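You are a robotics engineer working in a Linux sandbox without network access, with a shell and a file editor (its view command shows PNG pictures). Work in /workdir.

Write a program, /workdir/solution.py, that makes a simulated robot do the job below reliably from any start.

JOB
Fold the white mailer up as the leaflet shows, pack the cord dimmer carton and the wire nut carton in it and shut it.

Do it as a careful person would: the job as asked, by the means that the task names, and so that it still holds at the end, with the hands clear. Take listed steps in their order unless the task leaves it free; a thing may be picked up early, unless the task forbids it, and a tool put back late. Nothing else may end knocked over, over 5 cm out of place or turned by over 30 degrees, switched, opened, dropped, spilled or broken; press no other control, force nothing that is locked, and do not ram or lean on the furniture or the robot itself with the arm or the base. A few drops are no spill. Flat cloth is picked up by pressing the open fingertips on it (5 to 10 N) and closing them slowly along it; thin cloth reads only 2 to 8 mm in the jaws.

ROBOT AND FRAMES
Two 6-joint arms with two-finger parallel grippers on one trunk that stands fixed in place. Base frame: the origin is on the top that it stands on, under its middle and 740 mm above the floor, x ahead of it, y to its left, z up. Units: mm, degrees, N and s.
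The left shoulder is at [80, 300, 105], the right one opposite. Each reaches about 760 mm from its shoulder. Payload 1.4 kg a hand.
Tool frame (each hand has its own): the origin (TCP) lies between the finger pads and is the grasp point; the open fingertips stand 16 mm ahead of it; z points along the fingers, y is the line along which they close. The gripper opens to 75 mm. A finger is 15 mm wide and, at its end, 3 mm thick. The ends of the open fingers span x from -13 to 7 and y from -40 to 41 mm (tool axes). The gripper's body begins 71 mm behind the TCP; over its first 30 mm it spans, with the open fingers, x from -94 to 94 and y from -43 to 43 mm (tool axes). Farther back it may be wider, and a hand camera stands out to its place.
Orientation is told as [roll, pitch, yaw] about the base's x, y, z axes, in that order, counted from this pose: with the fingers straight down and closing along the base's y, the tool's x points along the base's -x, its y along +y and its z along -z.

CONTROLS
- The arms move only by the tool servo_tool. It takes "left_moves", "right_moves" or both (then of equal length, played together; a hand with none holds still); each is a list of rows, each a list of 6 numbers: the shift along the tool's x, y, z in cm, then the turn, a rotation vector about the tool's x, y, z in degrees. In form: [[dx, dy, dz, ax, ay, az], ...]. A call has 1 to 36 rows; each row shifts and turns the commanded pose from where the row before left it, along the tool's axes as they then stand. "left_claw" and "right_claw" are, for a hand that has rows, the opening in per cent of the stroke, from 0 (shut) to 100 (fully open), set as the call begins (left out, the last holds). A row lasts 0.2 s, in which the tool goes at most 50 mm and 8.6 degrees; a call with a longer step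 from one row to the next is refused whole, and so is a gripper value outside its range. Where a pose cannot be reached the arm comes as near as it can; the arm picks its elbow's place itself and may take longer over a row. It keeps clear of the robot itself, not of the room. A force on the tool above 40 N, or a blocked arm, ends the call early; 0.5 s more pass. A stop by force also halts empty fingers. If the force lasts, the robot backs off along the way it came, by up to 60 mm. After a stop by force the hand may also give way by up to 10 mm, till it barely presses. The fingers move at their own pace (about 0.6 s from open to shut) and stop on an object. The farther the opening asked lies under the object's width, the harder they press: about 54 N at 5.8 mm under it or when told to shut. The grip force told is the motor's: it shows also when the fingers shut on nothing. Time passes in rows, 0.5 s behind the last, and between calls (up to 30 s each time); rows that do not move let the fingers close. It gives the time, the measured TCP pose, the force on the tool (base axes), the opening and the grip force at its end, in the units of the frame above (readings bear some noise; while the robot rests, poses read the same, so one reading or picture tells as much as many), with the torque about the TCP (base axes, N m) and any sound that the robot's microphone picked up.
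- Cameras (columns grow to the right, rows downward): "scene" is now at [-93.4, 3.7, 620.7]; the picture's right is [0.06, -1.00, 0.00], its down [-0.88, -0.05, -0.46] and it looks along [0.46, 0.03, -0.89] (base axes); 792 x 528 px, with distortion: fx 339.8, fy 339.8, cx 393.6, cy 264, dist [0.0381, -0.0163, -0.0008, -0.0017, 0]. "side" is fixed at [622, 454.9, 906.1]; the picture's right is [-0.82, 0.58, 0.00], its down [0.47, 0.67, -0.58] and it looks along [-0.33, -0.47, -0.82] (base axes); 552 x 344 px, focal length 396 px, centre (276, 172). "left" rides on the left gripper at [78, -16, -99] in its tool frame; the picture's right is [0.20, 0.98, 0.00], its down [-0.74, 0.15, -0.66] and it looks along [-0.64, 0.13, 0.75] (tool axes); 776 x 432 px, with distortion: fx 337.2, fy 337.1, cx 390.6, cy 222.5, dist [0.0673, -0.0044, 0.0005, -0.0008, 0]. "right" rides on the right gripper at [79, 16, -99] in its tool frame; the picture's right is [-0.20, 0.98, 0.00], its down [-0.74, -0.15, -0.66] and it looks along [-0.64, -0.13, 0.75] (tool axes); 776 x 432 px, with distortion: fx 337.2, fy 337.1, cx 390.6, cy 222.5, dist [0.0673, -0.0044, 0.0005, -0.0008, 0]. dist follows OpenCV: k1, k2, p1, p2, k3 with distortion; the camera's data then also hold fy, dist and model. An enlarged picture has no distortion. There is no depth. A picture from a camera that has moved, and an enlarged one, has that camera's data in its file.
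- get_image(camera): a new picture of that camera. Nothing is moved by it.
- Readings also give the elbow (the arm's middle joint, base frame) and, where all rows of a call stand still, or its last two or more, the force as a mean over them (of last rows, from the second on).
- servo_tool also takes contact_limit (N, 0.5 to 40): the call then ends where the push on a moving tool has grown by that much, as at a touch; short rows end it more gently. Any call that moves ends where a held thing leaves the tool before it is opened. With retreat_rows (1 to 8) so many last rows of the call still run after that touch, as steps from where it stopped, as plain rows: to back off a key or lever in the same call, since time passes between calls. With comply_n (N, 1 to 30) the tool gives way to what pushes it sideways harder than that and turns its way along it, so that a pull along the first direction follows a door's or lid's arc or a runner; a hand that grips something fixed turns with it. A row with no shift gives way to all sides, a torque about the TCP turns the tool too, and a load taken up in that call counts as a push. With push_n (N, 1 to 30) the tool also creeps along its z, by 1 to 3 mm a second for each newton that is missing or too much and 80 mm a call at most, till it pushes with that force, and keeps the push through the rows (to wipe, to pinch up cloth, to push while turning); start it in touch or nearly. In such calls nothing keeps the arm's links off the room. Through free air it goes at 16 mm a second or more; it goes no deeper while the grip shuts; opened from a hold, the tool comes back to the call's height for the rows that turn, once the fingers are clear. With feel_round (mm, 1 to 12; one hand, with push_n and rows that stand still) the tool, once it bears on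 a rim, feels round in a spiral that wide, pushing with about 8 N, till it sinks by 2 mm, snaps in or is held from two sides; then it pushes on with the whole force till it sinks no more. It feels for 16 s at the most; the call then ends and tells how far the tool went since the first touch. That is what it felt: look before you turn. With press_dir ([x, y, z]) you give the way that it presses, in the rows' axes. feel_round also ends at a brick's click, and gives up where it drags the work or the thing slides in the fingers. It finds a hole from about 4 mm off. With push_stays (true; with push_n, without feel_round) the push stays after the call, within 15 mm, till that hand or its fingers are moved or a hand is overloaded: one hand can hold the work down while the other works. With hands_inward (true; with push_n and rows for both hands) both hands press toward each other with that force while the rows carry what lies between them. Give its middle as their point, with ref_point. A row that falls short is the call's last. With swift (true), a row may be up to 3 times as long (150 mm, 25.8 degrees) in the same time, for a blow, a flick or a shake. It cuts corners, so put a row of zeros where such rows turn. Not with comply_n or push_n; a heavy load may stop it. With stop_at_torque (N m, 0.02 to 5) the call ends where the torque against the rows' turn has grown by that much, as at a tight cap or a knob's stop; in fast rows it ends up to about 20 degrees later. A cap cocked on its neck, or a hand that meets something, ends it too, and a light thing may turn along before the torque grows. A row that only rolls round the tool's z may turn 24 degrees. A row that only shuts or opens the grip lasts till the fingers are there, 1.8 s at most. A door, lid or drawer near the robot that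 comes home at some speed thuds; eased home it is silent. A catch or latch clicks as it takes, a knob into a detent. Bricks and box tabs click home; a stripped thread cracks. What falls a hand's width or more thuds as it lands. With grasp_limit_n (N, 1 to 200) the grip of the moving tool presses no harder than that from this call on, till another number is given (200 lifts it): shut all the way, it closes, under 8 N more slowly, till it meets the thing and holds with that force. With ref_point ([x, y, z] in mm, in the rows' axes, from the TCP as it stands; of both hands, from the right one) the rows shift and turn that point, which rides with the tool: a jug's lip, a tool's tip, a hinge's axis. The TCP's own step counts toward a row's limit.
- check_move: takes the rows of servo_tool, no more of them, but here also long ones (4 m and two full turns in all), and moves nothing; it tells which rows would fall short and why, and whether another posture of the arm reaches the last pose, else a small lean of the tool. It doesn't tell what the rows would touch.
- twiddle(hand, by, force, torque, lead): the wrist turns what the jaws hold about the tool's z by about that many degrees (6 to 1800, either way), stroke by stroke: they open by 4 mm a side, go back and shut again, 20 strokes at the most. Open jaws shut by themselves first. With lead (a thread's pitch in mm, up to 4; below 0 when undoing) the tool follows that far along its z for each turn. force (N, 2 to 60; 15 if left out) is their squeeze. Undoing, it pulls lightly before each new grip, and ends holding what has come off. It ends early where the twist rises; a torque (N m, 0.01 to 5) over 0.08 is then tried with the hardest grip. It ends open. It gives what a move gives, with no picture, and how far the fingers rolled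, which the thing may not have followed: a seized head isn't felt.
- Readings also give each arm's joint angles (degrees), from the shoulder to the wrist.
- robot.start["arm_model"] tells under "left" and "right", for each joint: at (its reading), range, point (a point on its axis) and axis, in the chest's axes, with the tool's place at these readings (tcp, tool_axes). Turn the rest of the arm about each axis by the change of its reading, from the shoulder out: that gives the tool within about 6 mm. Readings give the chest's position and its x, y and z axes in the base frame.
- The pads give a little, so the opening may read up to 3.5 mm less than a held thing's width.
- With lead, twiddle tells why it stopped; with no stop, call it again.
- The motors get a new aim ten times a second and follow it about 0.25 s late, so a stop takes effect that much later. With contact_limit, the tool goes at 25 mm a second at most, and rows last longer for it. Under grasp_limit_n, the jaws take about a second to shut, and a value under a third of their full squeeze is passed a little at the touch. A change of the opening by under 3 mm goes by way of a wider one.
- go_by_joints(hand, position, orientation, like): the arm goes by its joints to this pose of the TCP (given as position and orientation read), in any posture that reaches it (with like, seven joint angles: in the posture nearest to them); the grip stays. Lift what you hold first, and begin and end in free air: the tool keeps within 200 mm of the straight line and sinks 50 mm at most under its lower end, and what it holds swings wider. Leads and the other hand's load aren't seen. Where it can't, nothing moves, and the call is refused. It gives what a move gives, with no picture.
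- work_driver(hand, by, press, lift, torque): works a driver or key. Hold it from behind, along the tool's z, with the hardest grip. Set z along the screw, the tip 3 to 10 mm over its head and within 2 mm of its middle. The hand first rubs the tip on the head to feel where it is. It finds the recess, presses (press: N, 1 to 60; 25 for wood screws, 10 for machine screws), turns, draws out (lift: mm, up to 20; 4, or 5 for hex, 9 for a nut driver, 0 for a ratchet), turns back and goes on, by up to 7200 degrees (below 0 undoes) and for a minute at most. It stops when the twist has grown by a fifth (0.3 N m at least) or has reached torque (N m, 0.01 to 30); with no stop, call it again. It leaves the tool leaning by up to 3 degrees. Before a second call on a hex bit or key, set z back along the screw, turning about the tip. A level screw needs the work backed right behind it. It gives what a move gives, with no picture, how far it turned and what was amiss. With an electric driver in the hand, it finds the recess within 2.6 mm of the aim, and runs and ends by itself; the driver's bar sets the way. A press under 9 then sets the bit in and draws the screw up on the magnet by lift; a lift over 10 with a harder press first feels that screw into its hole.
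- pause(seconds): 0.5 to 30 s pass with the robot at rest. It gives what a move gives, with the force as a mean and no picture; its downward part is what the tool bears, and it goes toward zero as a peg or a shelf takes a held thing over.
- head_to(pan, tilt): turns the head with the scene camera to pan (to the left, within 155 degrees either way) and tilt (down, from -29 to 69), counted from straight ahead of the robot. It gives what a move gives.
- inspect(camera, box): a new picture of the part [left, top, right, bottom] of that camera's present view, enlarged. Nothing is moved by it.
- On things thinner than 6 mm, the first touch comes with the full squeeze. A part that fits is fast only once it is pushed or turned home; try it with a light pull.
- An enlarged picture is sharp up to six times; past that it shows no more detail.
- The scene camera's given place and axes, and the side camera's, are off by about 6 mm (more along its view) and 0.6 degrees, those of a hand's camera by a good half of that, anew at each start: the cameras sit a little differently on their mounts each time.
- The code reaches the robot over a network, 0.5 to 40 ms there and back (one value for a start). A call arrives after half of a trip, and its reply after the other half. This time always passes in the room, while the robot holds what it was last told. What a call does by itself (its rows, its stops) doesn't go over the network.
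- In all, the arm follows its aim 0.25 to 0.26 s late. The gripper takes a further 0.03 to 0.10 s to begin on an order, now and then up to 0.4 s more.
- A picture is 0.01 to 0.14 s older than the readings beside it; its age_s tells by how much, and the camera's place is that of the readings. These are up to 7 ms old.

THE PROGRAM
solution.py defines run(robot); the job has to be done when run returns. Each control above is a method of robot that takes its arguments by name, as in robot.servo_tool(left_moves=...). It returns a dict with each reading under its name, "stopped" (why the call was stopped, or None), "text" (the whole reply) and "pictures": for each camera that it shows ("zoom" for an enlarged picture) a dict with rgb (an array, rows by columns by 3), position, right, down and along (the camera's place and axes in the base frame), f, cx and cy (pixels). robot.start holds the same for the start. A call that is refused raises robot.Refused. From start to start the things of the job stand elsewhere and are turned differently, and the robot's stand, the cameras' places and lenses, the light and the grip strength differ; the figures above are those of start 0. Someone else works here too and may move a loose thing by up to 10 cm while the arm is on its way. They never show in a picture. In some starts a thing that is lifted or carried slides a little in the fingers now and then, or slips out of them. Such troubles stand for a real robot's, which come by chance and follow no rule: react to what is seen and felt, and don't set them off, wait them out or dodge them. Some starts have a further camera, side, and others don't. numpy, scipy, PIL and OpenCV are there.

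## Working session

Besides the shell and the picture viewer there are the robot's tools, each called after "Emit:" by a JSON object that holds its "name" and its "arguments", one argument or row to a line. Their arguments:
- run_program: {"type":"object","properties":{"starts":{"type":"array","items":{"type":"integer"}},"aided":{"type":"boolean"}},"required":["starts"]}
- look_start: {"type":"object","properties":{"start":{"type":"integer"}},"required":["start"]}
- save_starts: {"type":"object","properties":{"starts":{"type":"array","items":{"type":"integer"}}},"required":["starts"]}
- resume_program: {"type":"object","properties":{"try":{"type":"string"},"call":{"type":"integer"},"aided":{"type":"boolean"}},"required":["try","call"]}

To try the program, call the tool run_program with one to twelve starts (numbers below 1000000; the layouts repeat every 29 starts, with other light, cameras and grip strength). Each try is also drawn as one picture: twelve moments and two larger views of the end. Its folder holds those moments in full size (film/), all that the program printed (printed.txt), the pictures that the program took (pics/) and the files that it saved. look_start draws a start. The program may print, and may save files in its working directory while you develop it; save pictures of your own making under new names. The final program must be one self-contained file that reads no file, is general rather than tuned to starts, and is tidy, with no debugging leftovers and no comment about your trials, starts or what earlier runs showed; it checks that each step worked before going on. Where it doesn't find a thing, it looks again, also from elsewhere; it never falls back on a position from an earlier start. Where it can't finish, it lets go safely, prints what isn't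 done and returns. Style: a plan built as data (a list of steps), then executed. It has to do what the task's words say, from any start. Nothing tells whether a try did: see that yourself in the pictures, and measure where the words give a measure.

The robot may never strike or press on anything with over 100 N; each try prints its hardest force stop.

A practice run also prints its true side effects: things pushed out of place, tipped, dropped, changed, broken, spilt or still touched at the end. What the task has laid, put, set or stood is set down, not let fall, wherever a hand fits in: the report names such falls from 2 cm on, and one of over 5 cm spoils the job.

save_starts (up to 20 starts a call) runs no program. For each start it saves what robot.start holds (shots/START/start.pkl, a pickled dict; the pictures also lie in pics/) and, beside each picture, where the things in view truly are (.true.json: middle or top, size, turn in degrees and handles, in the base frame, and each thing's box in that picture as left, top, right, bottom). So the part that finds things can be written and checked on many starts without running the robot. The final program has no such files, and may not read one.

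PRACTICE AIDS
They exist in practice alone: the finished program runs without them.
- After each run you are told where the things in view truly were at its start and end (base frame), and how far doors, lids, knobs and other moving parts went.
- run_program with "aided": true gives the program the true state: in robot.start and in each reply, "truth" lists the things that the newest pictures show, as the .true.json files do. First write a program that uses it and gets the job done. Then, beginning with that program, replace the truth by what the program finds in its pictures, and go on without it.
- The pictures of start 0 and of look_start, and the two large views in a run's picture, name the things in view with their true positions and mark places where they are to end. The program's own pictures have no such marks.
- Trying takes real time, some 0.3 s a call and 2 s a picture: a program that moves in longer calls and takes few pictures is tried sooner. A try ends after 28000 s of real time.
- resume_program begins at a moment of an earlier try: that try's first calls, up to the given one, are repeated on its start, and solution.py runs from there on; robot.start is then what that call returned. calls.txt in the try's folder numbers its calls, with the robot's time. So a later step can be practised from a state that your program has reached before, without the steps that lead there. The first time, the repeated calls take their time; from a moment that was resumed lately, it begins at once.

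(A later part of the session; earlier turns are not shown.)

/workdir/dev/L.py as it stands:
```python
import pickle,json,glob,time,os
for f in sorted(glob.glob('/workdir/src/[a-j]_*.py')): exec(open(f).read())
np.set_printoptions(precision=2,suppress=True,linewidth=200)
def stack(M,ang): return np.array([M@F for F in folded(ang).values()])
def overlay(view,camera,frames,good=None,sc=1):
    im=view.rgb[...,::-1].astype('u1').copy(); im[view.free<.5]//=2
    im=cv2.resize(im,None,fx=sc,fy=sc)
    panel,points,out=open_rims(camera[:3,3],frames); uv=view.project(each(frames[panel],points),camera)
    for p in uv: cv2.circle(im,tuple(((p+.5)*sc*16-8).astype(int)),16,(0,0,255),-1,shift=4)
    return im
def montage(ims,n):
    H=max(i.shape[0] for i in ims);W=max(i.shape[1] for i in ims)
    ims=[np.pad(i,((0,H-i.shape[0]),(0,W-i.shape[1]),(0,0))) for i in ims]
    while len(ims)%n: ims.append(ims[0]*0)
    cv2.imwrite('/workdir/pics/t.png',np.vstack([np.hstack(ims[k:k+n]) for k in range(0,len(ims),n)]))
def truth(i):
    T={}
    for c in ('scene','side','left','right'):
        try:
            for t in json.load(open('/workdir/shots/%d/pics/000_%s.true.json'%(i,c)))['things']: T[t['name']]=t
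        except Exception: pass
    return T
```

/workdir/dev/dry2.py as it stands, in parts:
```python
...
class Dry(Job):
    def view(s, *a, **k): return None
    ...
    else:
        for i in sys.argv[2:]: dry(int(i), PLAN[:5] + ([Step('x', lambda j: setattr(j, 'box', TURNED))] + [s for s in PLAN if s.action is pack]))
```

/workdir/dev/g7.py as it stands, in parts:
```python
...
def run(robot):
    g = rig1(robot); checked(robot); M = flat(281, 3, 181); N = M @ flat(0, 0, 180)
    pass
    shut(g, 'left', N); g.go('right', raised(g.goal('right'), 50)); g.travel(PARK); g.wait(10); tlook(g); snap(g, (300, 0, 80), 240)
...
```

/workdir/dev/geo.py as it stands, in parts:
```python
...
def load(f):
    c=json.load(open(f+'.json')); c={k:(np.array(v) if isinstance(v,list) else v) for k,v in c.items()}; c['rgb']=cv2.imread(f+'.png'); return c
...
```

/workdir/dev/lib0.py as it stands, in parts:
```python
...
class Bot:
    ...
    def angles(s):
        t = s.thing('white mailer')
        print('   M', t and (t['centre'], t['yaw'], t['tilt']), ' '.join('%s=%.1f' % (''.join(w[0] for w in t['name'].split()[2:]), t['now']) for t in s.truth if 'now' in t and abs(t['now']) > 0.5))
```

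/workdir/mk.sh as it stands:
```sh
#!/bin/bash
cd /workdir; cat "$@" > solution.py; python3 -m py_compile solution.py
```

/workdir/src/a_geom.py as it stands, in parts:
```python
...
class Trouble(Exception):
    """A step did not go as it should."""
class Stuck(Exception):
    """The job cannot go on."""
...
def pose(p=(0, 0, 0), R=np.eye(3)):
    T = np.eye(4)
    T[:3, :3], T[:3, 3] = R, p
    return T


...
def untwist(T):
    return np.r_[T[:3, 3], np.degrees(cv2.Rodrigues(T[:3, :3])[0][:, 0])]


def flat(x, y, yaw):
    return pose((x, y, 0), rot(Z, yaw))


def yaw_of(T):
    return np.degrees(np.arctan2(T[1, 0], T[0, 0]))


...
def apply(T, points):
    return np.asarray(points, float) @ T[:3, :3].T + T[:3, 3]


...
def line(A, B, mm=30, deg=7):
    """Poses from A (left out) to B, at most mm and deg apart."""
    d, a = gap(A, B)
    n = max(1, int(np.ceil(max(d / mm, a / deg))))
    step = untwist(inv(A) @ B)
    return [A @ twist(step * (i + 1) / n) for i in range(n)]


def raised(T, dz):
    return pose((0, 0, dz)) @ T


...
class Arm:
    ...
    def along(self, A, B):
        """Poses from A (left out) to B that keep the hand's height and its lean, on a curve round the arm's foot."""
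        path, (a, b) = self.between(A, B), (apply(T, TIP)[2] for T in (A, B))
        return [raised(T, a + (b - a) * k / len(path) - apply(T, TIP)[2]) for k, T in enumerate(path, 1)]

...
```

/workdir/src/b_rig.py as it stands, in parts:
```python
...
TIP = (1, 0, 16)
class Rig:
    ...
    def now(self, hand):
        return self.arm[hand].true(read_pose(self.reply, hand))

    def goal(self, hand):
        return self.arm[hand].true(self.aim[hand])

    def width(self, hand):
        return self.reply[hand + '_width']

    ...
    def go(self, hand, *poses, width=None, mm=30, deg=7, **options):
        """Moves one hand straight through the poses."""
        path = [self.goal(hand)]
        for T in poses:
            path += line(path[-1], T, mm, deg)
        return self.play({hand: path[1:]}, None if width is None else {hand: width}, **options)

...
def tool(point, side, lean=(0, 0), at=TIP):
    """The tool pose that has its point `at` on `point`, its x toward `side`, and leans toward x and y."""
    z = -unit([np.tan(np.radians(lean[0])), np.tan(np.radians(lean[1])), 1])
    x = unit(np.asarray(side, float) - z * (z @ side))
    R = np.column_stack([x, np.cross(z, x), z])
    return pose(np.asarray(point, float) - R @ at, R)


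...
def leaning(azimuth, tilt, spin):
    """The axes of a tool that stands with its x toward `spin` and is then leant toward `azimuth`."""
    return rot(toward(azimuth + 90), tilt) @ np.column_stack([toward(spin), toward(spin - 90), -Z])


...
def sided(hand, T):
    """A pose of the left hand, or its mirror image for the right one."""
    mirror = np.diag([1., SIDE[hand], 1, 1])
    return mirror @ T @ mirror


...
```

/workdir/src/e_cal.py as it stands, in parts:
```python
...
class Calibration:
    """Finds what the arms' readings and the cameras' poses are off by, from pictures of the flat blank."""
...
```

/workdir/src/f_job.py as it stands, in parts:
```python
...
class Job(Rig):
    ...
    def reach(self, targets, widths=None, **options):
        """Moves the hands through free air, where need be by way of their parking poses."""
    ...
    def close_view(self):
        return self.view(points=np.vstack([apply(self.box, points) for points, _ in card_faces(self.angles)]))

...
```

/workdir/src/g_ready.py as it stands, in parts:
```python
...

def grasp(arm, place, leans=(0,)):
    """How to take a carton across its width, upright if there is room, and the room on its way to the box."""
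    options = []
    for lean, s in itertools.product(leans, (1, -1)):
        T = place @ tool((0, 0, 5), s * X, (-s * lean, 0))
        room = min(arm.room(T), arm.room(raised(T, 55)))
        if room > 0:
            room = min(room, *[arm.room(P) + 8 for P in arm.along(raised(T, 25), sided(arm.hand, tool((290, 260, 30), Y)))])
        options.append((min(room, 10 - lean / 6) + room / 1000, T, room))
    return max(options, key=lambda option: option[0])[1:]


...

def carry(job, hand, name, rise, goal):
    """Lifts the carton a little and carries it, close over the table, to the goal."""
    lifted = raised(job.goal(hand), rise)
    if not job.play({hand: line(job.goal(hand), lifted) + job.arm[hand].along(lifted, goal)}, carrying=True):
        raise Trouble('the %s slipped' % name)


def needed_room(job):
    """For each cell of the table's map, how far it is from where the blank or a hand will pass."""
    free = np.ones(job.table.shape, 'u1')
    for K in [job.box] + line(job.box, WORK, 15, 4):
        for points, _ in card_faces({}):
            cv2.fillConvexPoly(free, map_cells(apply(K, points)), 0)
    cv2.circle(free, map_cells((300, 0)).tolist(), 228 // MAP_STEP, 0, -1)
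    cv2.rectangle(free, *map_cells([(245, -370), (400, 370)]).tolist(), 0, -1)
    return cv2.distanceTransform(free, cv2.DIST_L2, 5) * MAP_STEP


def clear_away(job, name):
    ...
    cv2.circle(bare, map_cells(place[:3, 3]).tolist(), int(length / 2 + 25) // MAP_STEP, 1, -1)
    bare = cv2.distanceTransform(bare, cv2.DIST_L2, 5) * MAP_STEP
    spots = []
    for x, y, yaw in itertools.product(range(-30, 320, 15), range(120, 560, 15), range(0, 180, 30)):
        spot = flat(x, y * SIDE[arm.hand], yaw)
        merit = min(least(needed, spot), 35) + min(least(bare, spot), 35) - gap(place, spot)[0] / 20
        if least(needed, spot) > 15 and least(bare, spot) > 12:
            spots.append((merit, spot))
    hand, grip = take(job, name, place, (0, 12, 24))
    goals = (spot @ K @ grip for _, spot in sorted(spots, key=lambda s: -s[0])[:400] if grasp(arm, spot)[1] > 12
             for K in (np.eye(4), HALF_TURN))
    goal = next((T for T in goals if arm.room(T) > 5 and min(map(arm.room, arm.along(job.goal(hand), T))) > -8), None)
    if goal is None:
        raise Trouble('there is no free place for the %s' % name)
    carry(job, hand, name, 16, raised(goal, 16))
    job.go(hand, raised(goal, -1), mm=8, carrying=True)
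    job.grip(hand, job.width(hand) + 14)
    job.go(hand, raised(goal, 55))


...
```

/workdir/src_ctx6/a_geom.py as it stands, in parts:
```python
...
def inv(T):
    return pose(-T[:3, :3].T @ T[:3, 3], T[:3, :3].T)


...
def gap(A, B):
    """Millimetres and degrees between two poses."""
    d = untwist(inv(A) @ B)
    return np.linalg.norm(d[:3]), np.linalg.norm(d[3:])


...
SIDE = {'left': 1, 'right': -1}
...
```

```bash
cd /workdir && python3 - <<'E'
s=open('src/g_ready.py').read()
i=s.index("def grasp("); j=s.index("def carry(")
s=s[:i]+'''def grasp(arm, place, anyhow=False):
    """How to take a carton across its width, and the room there is on its way to the box.
    Where there is no room for a straight grip, `anyhow` allows one that is off its middle, askew or leaning."""
    ways = itertools.product((0, -18, 18), (0, -30, 30), (0, -12, 12, -22, 22)) if anyhow else [(0, 0, 0)]
    options = []
    for (shift, skew, lean), s in itertools.product(ways, (1, -1)):
        T = place @ flat(shift, 0, skew) @ tool((0, 0, 5), s * X, (lean, 0))
        room = min(arm.room(T), arm.room(raised(T, 55)))
        if room > 0 and not (shift or skew):
            way = arm.along(raised(T, 25), sided(arm.hand, tool((290, 260, 30), Y)))
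            room = min(room, 8 + min(map(arm.room, way)))
        options.append((min(room, 10) + room / 1000 - (abs(shift) + abs(skew) + abs(lean)) / 6, T, room))
    return max(options, key=lambda option: option[0])[1:]


def take(job, name, place, anyhow=False):
    """Grips a carton, after a look from close by. Gives the hand and its pose against the carton."""
    hand = 'left' if place[1, 3] > 0 else 'right'
    for _ in range(4):
        grip = inv(place) @ grasp(job.arm[hand], place, anyhow)[0]
        job.reach({hand: raised(place @ grip, 55)}, {hand: 75}, grasp_limit_n=200)
        seen = job.spot(job.view(hand), name, place, 130)
        if seen is None:
            raise Trouble('the %s is gone' % name)
        seen = min(seen, seen @ HALF_TURN, key=lambda T: gap(place, T)[1])
        there, place = np.less(gap(place, seen), (20, 15)).all(), seen
        if there:
            job.go(hand, raised(place @ grip, 35), place @ grip, mm=20)
            job.grip(hand, 0, 22)
            if -5 < job.width(hand) - CARTONS[name].size[1] < (22 if anyhow else 5):
                return hand, grip
            break
    raise Trouble('the %s is not in the fingers' % name)


'''+s[j:]
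s=s.replace("take(job, name, place, (0, 12, 24))","take(job, name, place, True)")
s=s.replace("[(245, -370), (400, 370)]","[(255, -355), (400, 355)]")
s=s.replace("job.grip(hand, job.width(hand) + 14)","job.grip(hand, 75)")
open('src/g_ready.py','w').write(s)
E
python3 dev/dry2.py 12 16 4 | cut -c1-150; df -h /workdir | tail -1
cat > dev/h.py <<'E'


# ======== development harness ========
import pickle, glob, os, time, traceback
np.set_printoptions(precision=1, suppress=True, linewidth=200)
USE_TRUTH = False
STOP_AFTER = None
os.makedirs('views', exist_ok=True)
_f = open('log.txt', 'w', buffering=1); _S = dict(n=0, step='', truth={}, K=np.eye(4), job=None)
def log(*a): print(*a, file=_f)
def short(n): return ''.join(w[:2] for w in n.split())
def tname(n): return n[13:].replace(' wall top', ' top').replace('lid wing', 'wing').replace(' wall', '').replace('tuck ', '')
def tangles(): return {tname(n): t['now'] for n, t in _S['truth'].items() if 'now' in t and n.startswith('white mailer')}
def tbox():
    t = _S['truth'].get('white mailer'); return t and flat(t['centre'][0], t['centre'][1], t['yaw'] - 90)
def tstr():
    t = _S['truth'].get('white mailer')
    if not t: return ''
    return 'M(%d %d %d %d t%d) ' % (*t['centre'], t['yaw'] - 90, t['tilt']) + ' '.join('%s=%.0f' % (short(n), a) for n, a in tangles().items() if abs(a) > 2.5 and abs(a - _S.get('shown', {}).get(n, 0)) > 2)
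class Spy:
    def __init__(s, robot): s.r, s.start, s.Refused = robot, robot.start, robot.Refused; s.note(robot.start)
    def note(s, r):
        for t in r.get('truth') or []:
            o = _S['truth'].get(t['name'])
            if o and 'size' in t and 'centre' in t and 'inside' not in t['name'] and np.linalg.norm(np.subtract(o['centre'], t['centre'])) > 12 and t['name'] != 'white mailer': log('   MOVED', t['name'], o['centre'], t['centre'], t.get('yaw'), t.get('tilt'))
            _S['truth'][t['name']] = t
    def __getattr__(s, n):
        def f(**k):
            r = getattr(s.r, n)(**k); s.note(r); _S['last'] = r
            if n in ('servo_tool', 'go_by_joints', 'pause'):
                fr = [x for x in traceback.extract_stack()[:-1] if x.name not in ('go', 'travel', 'go_both', 'grip', 'play', 'reach', 'steer', 'wait', 'both', 'pinch', 'release', '__enter__', '__exit__')][-1]
                _S['pend'] = (fr.name, fr.line[:46], [h for h in SIDE if h + '_moves' in k or k.get('hand') == h], n)
                t = ' | '.join(l for l in r['text'].split('\n') if l and not l.startswith(('t:', 'left_', 'right_', 'chest', 'head', 'truth')) and 'joints allow' not in l)[:300]
                if t: log('   TEXT', t)
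            return r
        return f
def after(self):
    if 'pend' not in _S: return
    name, src, hands, n = _S.pop('pend'); o = '%6.1f %-46s' % (self.reply['t'], src if n != 'go_by_joints' else 'ANCHOR')
    for h in hands:
        B = inv(self.box); T, C = B @ self.now(h), B @ self.goal(h)
        o += ' %s %s lag%s F%.0f w%.1f' % (h[0], apply(T, TIP).round().astype(int), (apply(T, TIP) - apply(C, TIP)).round().astype(int), np.linalg.norm(self.reply[h + '_ft_force']), self.width(h))
    log(o, tstr()); _S['shown'] = {**_S.get('shown', {}), **{n: a for n, a in tangles().items() if abs(a - _S.get('shown', {}).get(n, 0)) > 2}}
def wrap(cls, name):
    old = getattr(cls, name)
    def f(self, *a, **k):
        try: return old(self, *a, **k)
        finally: after(self)
    setattr(cls, name, f)
for _n in ('play', 'wait', 'anchor'): wrap(Rig, _n)
def keep(job, view, tag, **more):
    _S['n'] += 1
    pickle.dump(dict(picture=view.lens, reply={k: v for k, v in job.reply.items() if k not in ('pictures', 'truth')}, camera=view.sight[0], pose=view.pose, truth=dict(_S['truth']), K=_S['K'], box=job.box, angles=dict(job.angles), step=_S['step'], **more), open('views/%03d_%s.pkl' % (_S['n'], tag), 'wb'))
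def verdict(job, tag):
    T = tbox(); o = '  %s box(%.1f %.1f %.1f)' % (tag, *job.box[:2, 3], yaw_of(job.box))
    if T is not None:
        d = untwist(inv(_S['K'] @ T) @ job.box); A = tangles()
        o += ' err(%.1f %.1f %.1f) ' % tuple(d[[0, 1, 5]]) + ' '.join('%s=%.0f/%.0f' % (short(n), job.angles[n], a) for n, a in A.items() if abs(job.angles[n] - a) > 2.5)
    else: o += ' '.join(' %s=%.0f' % (short(n), a) for n, a in job.angles.items() if abs(a) > 2)
    log(o)
_look, _cv, _confirm, _spot = Job.look, Job.close_view, Job.confirm, Job.spot
def cv(self, *a, **k):
    v = _cv(self, *a, **k); keep(self, v, _S.get('why', 'x'), expected=_S.get('expected')); return v
def look(self, expected=(), *a, **k):
    _S['why'], _S['expected'] = 'look', dict(expected); c = time.process_time()
    if USE_TRUTH and (self.angles or expected):
        self.view(); old = self.box, Counter(self.angles); dict.update(self.angles, expected); self.close_view(); self.angles = Counter({n: a for n, a in tangles().items() if abs(a) > 1}); self.box = _S['K'] @ tbox(); r = None
    else:
        r = _look(self, expected, *a, **k)
    if not any(self.angles.values()) and tbox() is not None: _S['K'] = self.box @ inv(tbox())
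    verdict(self, 'LOOK cpu%.1f' % (time.process_time() - c)); return r
def confirm(self, *a, **k):
    _S['why'], _S['expected'] = 'confirm', None
    if USE_TRUTH:
        self.close_view()
        if np.greater(gap(_S['K'] @ tbox(), self.box), (9, 4)).any(): raise Trouble('the mailer was moved')
    else: return _confirm(self, *a, **k)
def spot(self, view, name, guess, radius):
    P = _spot(self, view, name, guess, radius); t = _S['truth'].get(name); keep(self, view, 'spot', name=name, guess=guess)
    log('  SPOT', view.sight[0], name[:4], None if P is None else (P[:3, 3].round(), round(yaw_of(P))), t and ((_S['K'] @ pose(t['centre']))[:3, 3].round(), t['yaw'])); return P
Job.look, Job.close_view, Job.confirm, Job.spot = look, cv, confirm, spot
_solve = Calibration.solve
def solve(self):
    r = _solve(self); log('  CAL', dict(r), 'of', dict(Counter(s[0][0] for s in self.sightings)), 'scene', self.scene, *[self.arms[h].errors[0] for h in SIDE]); return r
Calibration.solve = solve
_perform = perform
def perform(job, step, *a):
    k = PLAN.index(step); _S['step'] = step.what
    if k < _S.get('first', 0): return
    if STOP_AFTER is not None and k > STOP_AFTER: raise Stuck('dev stop')
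    state = {n: v for n, v in job.__dict__.items() if n not in ('robot', 'reply', 'wide')}
    pickle.dump((k, job.reply['t'], job.reply['left_position'], job.reply['right_position']), open('views/key_%02d.pkl' % k, 'wb'))
    pickle.dump((_S['K'], {h: job.arm[h].errors for h in SIDE}, job.calibration.scene, job.calibration.sightings, job.calibration.blanks, {n: v for n, v in state.items() if n not in ('arm', 'calibration')}), open('views/state_%02d.pkl' % k, 'wb'))
    log('STEP %d %s t=%.1f' % (k, step.what, job.reply['t'])); _S['shown'] = {}
    try: return _perform(job, step, *a)
    except Exception as e: log('  EXC', repr(e), traceback.format_exc()[-700:] if not isinstance(e, (Stuck, Trouble)) else ''); raise
_print = print
def print(*a, **k):
    if 'file' not in k: _print('  SAY', *a, file=_f)
    _print(*a, **k)
_init = Job.__init__
def init(self, robot):
    _init(self, Spy(robot)); r = robot.start
    if r['t'] > 0:
        for f in sorted(glob.glob('/workdir/runs/*/views/key_*.pkl'), reverse=True):
            k, t, L, R = pickle.load(open(f, 'rb'))
            if -0.3 < r['t'] - t < 6 and np.allclose(L, r['left_position'], atol=.6) and np.allclose(R, r['right_position'], atol=.6) and k == _S.setdefault('first', k):
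                _S['K'], E, self.calibration.scene, self.calibration.sightings, self.calibration.blanks, st = pickle.load(open(f.replace('key_', 'state_'), 'rb'))
                for h in SIDE: self.arm[h].errors = E[h]
                self.__dict__.update(st); self.view(); log('restored', f); break
        else: raise SystemExit('no state')
Job.__init__ = init
E
echo 'USE_TRUTH = True' > dev/truth.py; ./mk.sh src/*.py dev/h.py dev/truth.py
```

```text
layout 16 [266. 175.] 15 [array([130., 449.]), array([ 192., -209.])]
   put cord [134. 450.] 0
   margin 23.3 room -10 left 13 32 [-59. -32. 131.  65.  89.  15.] park 48
   put wire [ 195. -284.] -90
   put cord [283.  -1.] 90
   put wire [283.   1.] -90
layout 4 [190. 166.] 11 [array([276., 486.]), array([ 237., -121.])]
   put wire [ 195. -286.] 90
   put cord [283.  -1.] 90
   put wire [283.   1.] -90
/dev/vda        252G  3.0G   79G   4% /
```

```bash
cd /workdir && sed -i 's/for i in sys.argv\[2:\]/for i in sys.argv[1:]/' dev/dry2.py && python3 dev/dry2.py 12 15 | cut -c1-150
```

```text
layout 12 [211. 200.] -20 [array([249., 598.]), array([  15., -128.])]
   put wire [ 186. -285.] -90
   put cord [283.  -1.] 90
   put wire [283.   1.] -90
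layout 15 [185. 115.] 7 [array([249., 452.]), array([ 162., -177.])]
   put wire [ 195. -284.] -90
   put cord [283.  -1.] 90
   put wire [283.   1.] -90
```

Emit:
{"name": "run_program", "arguments": {
  "starts": [0,6,20],
  "aided": true
}}

```text
start 0: the program ran to its end; ended at 757 s after 444 calls; force stops 1, the hardest at 40 N; side effects: none; picture: runs/065_start0/film.png
truly, at the start (base frame, mm): white mailer middle [172.0, 8.0, 2.0], turned 101.0 degrees; cord dimmer carton middle [195.0, 359.0, 9.0], turned -64.0 degrees; white mailer inside top [168.0, 7.0, 3.0], turned 101.0 degrees; wire nut carton middle [300.0, -334.0, 9.0], turned -130.0 degrees; white mailer left inner wall middle [209.0, -177.0, 2.0], turned to -0.0 degrees (shut 90.0, open 0.0); white mailer right front ear middle [232.0, 129.0, 2.0], turned to -0.0 degrees (shut 90.0, open 0.0); white mailer left wall top middle [202.0, -144.0, 2.0], turned to -0.0 degrees (shut 90.0, open 0.0); white mailer left front ear middle [273.0, -82.0, 2.0], turned to -0.0 degrees (shut 90.0, open 0.0); white mailer left outer wall middle [195.0, -110.0, 2.0], turned to -0.0 degrees (shut 90.0, open 0.0); white mailer right inner wall middle [136.0, 193.0, 2.0], turned to -0.0 degrees (shut 90.0, open 0.0); white mailer right wall top middle [142.0, 160.0, 2.0], turned to -0.0 degrees (shut 90.0, open 0.0); white mailer right outer wall middle [149.0, 126.0, 2.0], turned to -0.0 degrees (shut 90.0, open 0.0); white mailer front wall middle [253.0, 24.0, 2.0], turned to 0.0 degrees (shut 90.0, open 0.0); white mailer left back ear middle [113.0, -113.0, 2.0], turned to 0.0 degrees (shut 90.0, open 0.0); white mailer right back ear middle [71.0, 98.0, 2.0], turned to 0.0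 degrees (shut 90.0, open 0.0); white mailer left lid wing middle [30.0, -122.0, 2.0], turned to 0.0 degrees (shut 90.0, open 0.0)
truly, at the end (base frame, mm): white mailer middle [289.0, 11.0, 2.0], turned -92.0 degrees; cord dimmer carton middle [289.0, 14.0, 12.0], turned -93.0 degrees; white mailer inside top [293.0, 11.0, 3.0], turned -92.0 degrees; wire nut carton middle [290.0, 11.0, 30.0], turned -92.0 degrees; white mailer left wall top middle [292.0, 97.0, 65.0], turned to 88.6 degrees (shut 90.0, open 0.0); white mailer left lid wing middle [292.0, 87.0, 74.0], turned to 92.4 degrees (shut 90.0, open 0.0); white mailer left outer wall middle [293.0, 100.0, 33.0], turned to 89.6 degrees (shut 90.0, open 0.0); white mailer left front ear middle [264.0, 98.0, 31.0], turned to 89.5 degrees (shut 90.0, open 0.0); white mailer left inner wall middle [292.0, 93.0, 34.0], turned to 90.7 degrees (shut 90.0, open 0.0); white mailer right wall top middle [286.0, -74.0, 64.0], turned to 94.6 degrees (shut 90.0, open 0.0); white mailer left back ear middle [322.0, 95.0, 32.0], turned to 89.4 degrees (shut 90.0, open 0.0); white mailer right lid wing middle [286.0, -65.0, 74.0], turned to 92.2 degrees (shut 90.0, open 0.0); white mailer right outer wall middle [286.0, -77.0, 33.0], turned to 89.6 degrees (shut 90.0, open 0.0); white mailer right front ear middle [258.0, -73.0, 31.0], turned to 89.5 degrees (shut 90.0, open 0.0); white mailer right inner wall middle [286.0, -70.0, 33.0], turned to 84.7 degrees (shut 90.0, open 0.0); white mailer right back ear middle [316.0, -75.0, 32.0], turned to 89.5 degrees (shut 90.0, open 0.0)
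truly, parts that move: white mailer left inner wall turns from 90 (shut) to 0 (open) degrees: -0 at the start, -0 to 109.9 on the way, 90.7 at the end; white mailer right front ear turns from 90 (shut) to 0 (open) degrees: -0 at the start, -53 to 149.7 on the way, 89.5 at the end; white mailer left wall top turns from 90 (shut) to 0 (open) degrees: -0 at the start, -0.8 to 98.6 on the way, 88.6 at the end; white mailer left front ear turns from 90 (shut) to 0 (open) degrees: -0 at the start, -53 to 149.2 on the way, 89.5 at the end; white mailer left outer wall turns from 90 (shut) to 0 (open) degrees: -0 at the start, -4 to 90.4 on the way, 89.6 at the end; white mailer right inner wall turns from 90 (shut) to 0 (open) degrees: -0 at the start, -0.1 to 110.7 on the way, 84.7 at the end; white mailer right wall top turns from 90 (shut) to 0 (open) degrees: -0 at the start, -0.8 to 98.8 on the way, 94.6 at the end; white mailer right outer wall turns from 90 (shut) to 0 (open) degrees: -0 at the start, -3.9 to 90.4 on the way, 89.6 at the end
raise the front wall and the back wall: the back stands at only 17 degrees; trying again
shut the lid: the lid stands at only 59 degrees; trying again
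shut the lid: the lid stands at only 61 degrees; trying again
Stopped: the lid stands at only 68 degrees.
Not done: shut the lid.

start 6: the program ran to its end; ended at 16 s after 20 calls; force stops 0; side effects: none; picture: runs/065_start6/film.png
truly, at the start (base frame, mm): white mailer middle [203.0, 211.0, 2.0], turned 65.0 degrees; cord dimmer carton middle [197.0, 614.0, 9.0], turned -37.0 degrees; white mailer inside top [199.0, 213.0, 3.0], turned 65.0 degrees; wire nut carton middle [231.0, -83.0, 9.0], turned -51.0 degrees; white mailer right front ear middle [323.0, 273.0, 2.0], turned to -0.0 degrees (shut 90.0, open 0.0); white mailer right wall top middle [269.0, 351.0, 2.0], turned to -0.0 degrees (shut 90.0, open 0.0); white mailer right inner wall middle [284.0, 382.0, 2.0], turned to -0.0 degrees (shut 90.0, open 0.0); white mailer right outer wall middle [254.0, 320.0, 2.0], turned to -0.0 degrees (shut 90.0, open 0.0); white mailer front wall middle [278.0, 176.0, 2.0], turned to 0.0 degrees (shut 90.0, open 0.0); white mailer right back ear middle [175.0, 343.0, 2.0], turned to 0.0 degrees (shut 90.0, open 0.0); white mailer back wall middle [128.0, 247.0, 2.0], turned to -0.0 degrees (shut 90.0, open 0.0); white mailer left front ear middle [231.0, 79.0, 2.0], turned to -0.0 degrees (shut 90.0, open 0.0); white mailer right lid wing middle [97.0, 372.0, 2.0], turned to 0.0 degrees (shut 90.0, open 0.0); white mailer left outer wall middle [152.0, 103.0, 2.0], turned to -0.0 degrees (shut 90.0, open 0.0); white mailer lid middle [54.0, 282.0, 2.0], turned to -0.0 degrees (shut 90.0, open 0.0); white mailer left wall top middle [137.0, 71.0, 2.0], turned to -0.0 degrees (shut 90.0, open 0.0)
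truly, at the end (base frame, mm): white mailer middle [203.0, 211.0, 2.0], turned 65.0 degrees; cord dimmer carton middle [197.0, 614.0, 9.0], turned -37.0 degrees; white mailer inside top [199.0, 213.0, 3.0], turned 65.0 degrees; wire nut carton middle [231.0, -83.0, 9.0], turned -51.0 degrees; white mailer right inner wall middle [284.0, 382.0, 2.0], turned to -0.0 degrees (shut 90.0, open 0.0); white mailer right back ear middle [175.0, 343.0, 2.0], turned to 0.0 degrees (shut 90.0, open 0.0); white mailer right wall top middle [269.0, 351.0, 2.0], turned to -0.0 degrees (shut 90.0, open 0.0); white mailer right lid wing middle [97.0, 372.0, 2.0], turned to 0.0 degrees (shut 90.0, open 0.0); white mailer right outer wall middle [254.0, 320.0, 2.0], turned to -0.0 degrees (shut 90.0, open 0.0); white mailer right front ear middle [323.0, 273.0, 2.0], turned to -0.0 degrees (shut 90.0, open 0.0); white mailer back wall middle [128.0, 247.0, 2.0], turned to -0.0 degrees (shut 90.0, open 0.0); white mailer lid middle [54.0, 282.0, 2.0], turned to -0.0 degrees (shut 90.0, open 0.0); white mailer tuck flap middle [-16.0, 315.0, 2.0], turned to -0.0 degrees (shut 90.0, open 0.0); white mailer front wall middle [278.0, 176.0, 2.0], turned to 0.0 degrees (shut 90.0, open 0.0); white mailer left back ear middle [83.0, 149.0, 2.0], turned to 0.0 degrees (shut 90.0, open 0.0); white mailer left lid wing middle [12.0, 191.0, 2.0], turned to 0.0 degrees (shut 90.0, open 0.0)
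truly, parts that move: white mailer right front ear turns from 90 (shut) to 0 (open) degrees: -0 at the start, -0 to -0 on the way, -0 at the end; white mailer right wall top turns from 90 (shut) to 0 (open) degrees: -0 at the start, -0 to -0 on the way, -0 at the end; white mailer right inner wall turns from 90 (shut) to 0 (open) degrees: -0 at the start, -0 to -0 on the way, -0 at the end; white mailer right outer wall turns from 90 (shut) to 0 (open) degrees: -0 at the start, -0 to -0 on the way, -0 at the end; white mailer front wall turns from 90 (shut) to 0 (open) degrees: 0 at the start, 0 to 0 on the way, 0 at the end; white mailer right back ear turns from 90 (shut) to 0 (open) degrees: 0 at the start, 0 to 0 on the way, 0 at the end; white mailer back wall turns from 90 (shut) to 0 (open) degrees: -0 at the start, -0 to -0 on the way, -0 at the end; white mailer left front ear turns from 90 (shut) to 0 (open) degrees: -0 at the start, -0 to -0 on the way, -0 at the end
check the arms against the cameras: the mailer is not seen; trying again
Stopped: the mailer is not seen.
Not done: check the arms against the cameras; make room by the cord dimmer carton; make room by the wire nut carton; draw the blank between the hands; check the arms at the place of work; break the crease of the front wall; raise the front wall and the back wall; turn the box round; stand the front wall upright; fold the left back ear in; fold the left front ear in; fold the right back ear in; fold the right front ear in; roll the left side wall in; roll the right side wall in; pack the cord dimmer carton; pack the wire nut carton; fold the wings of the lid; fold the flap; shut the lid.

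start 20: the program ran to its end; ended at 16 s after 20 calls; force stops 0; side effects: none; picture: runs/065_start20/film.png
truly, at the start (base frame, mm): white mailer middle [236.0, 218.0, 2.0], turned 117.0 degrees; cord dimmer carton middle [53.0, 573.0, 9.0], turned 159.0 degrees; white mailer inside top [232.0, 216.0, 3.0], turned 117.0 degrees; wire nut carton middle [241.0, -60.0, 9.0], turned 50.0 degrees; white mailer front wall middle [309.0, 255.0, 2.0], turned to 0.0 degrees (shut 90.0, open 0.0); white mailer left front ear middle [357.0, 159.0, 2.0], turned to -0.0 degrees (shut 90.0, open 0.0); white mailer right front ear middle [260.0, 351.0, 2.0], turned to -0.0 degrees (shut 90.0, open 0.0); white mailer left outer wall middle [290.0, 111.0, 2.0], turned to -0.0 degrees (shut 90.0, open 0.0); white mailer right outer wall middle [182.0, 325.0, 2.0], turned to -0.0 degrees (shut 90.0, open 0.0); white mailer left wall top middle [305.0, 80.0, 2.0], turned to -0.0 degrees (shut 90.0, open 0.0); white mailer right wall top middle [166.0, 357.0, 2.0], turned to -0.0 degrees (shut 90.0, open 0.0); white mailer left inner wall middle [321.0, 50.0, 2.0], turned to -0.0 degrees (shut 90.0, open 0.0); white mailer right inner wall middle [151.0, 387.0, 2.0], turned to -0.0 degrees (shut 90.0, open 0.0); white mailer back wall middle [161.0, 181.0, 2.0], turned to -0.0 degrees (shut 90.0, open 0.0); white mailer left back ear middle [211.0, 86.0, 2.0], turned to 0.0 degrees (shut 90.0, open 0.0); white mailer right back ear middle [114.0, 278.0, 2.0], turned to 0.0 degrees (shut 90.0, open 0.0)
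truly, at the end (base frame, mm): white mailer middle [236.0, 218.0, 2.0], turned 117.0 degrees; cord dimmer carton middle [53.0, 573.0, 9.0], turned 159.0 degrees; white mailer inside top [232.0, 216.0, 3.0], turned 117.0 degrees; wire nut carton middle [241.0, -60.0, 9.0], turned 50.0 degrees; white mailer right inner wall middle [151.0, 387.0, 2.0], turned to -0.0 degrees (shut 90.0, open 0.0); white mailer right wall top middle [166.0, 357.0, 2.0], turned to -0.0 degrees (shut 90.0, open 0.0); white mailer right front ear middle [260.0, 351.0, 2.0], turned to -0.0 degrees (shut 90.0, open 0.0); white mailer right outer wall middle [182.0, 325.0, 2.0], turned to -0.0 degrees (shut 90.0, open 0.0); white mailer right back ear middle [114.0, 278.0, 2.0], turned to 0.0 degrees (shut 90.0, open 0.0); white mailer front wall middle [309.0, 255.0, 2.0], turned to 0.0 degrees (shut 90.0, open 0.0); white mailer back wall middle [161.0, 181.0, 2.0], turned to -0.0 degrees (shut 90.0, open 0.0); white mailer right lid wing middle [44.0, 234.0, 2.0], turned to 0.0 degrees (shut 90.0, open 0.0); white mailer left front ear middle [357.0, 159.0, 2.0], turned to -0.0 degrees (shut 90.0, open 0.0); white mailer lid middle [89.0, 144.0, 2.0], turned to -0.0 degrees (shut 90.0, open 0.0); white mailer left outer wall middle [290.0, 111.0, 2.0], turned to -0.0 degrees (shut 90.0, open 0.0); white mailer left back ear middle [211.0, 86.0, 2.0], turned to 0.0 degrees (shut 90.0, open 0.0)
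truly, parts that move: white mailer front wall turns from 90 (shut) to 0 (open) degrees: 0 at the start, 0 to 0 on the way, 0 at the end; white mailer left front ear turns from 90 (shut) to 0 (open) degrees: -0 at the start, -0 to -0 on the way, -0 at the end; white mailer right front ear turns from 90 (shut) to 0 (open) degrees: -0 at the start, -0 to -0 on the way, -0 at the end; white mailer left outer wall turns from 90 (shut) to 0 (open) degrees: -0 at the start, -0 to -0 on the way, -0 at the end; white mailer right outer wall turns from 90 (shut) to 0 (open) degrees: -0 at the start, -0 to -0 on the way, -0 at the end; white mailer left wall top turns from 90 (shut) to 0 (open) degrees: -0 at the start, -0 to -0 on the way, -0 at the end; white mailer right wall top turns from 90 (shut) to 0 (open) degrees: -0 at the start, -0 to -0 on the way, -0 at the end; white mailer left inner wall turns from 90 (shut) to 0 (open) degrees: -0 at the start, -0 to -0 on the way, -0 at the end
check the arms against the cameras: the mailer is not seen; trying again
Stopped: the mailer is not seen.
Not done: check the arms against the cameras; make room by the cord dimmer carton; make room by the wire nut carton; draw the blank between the hands; check the arms at the place of work; break the crease of the front wall; raise the front wall and the back wall; turn the box round; stand the front wall upright; fold the left back ear in; fold the left front ear in; fold the right back ear in; fold the right front ear in; roll the left side wall in; roll the right side wall in; pack the cord dimmer carton; pack the wire nut carton; fold the wings of the lid; fold the flap; shut the lid.
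```

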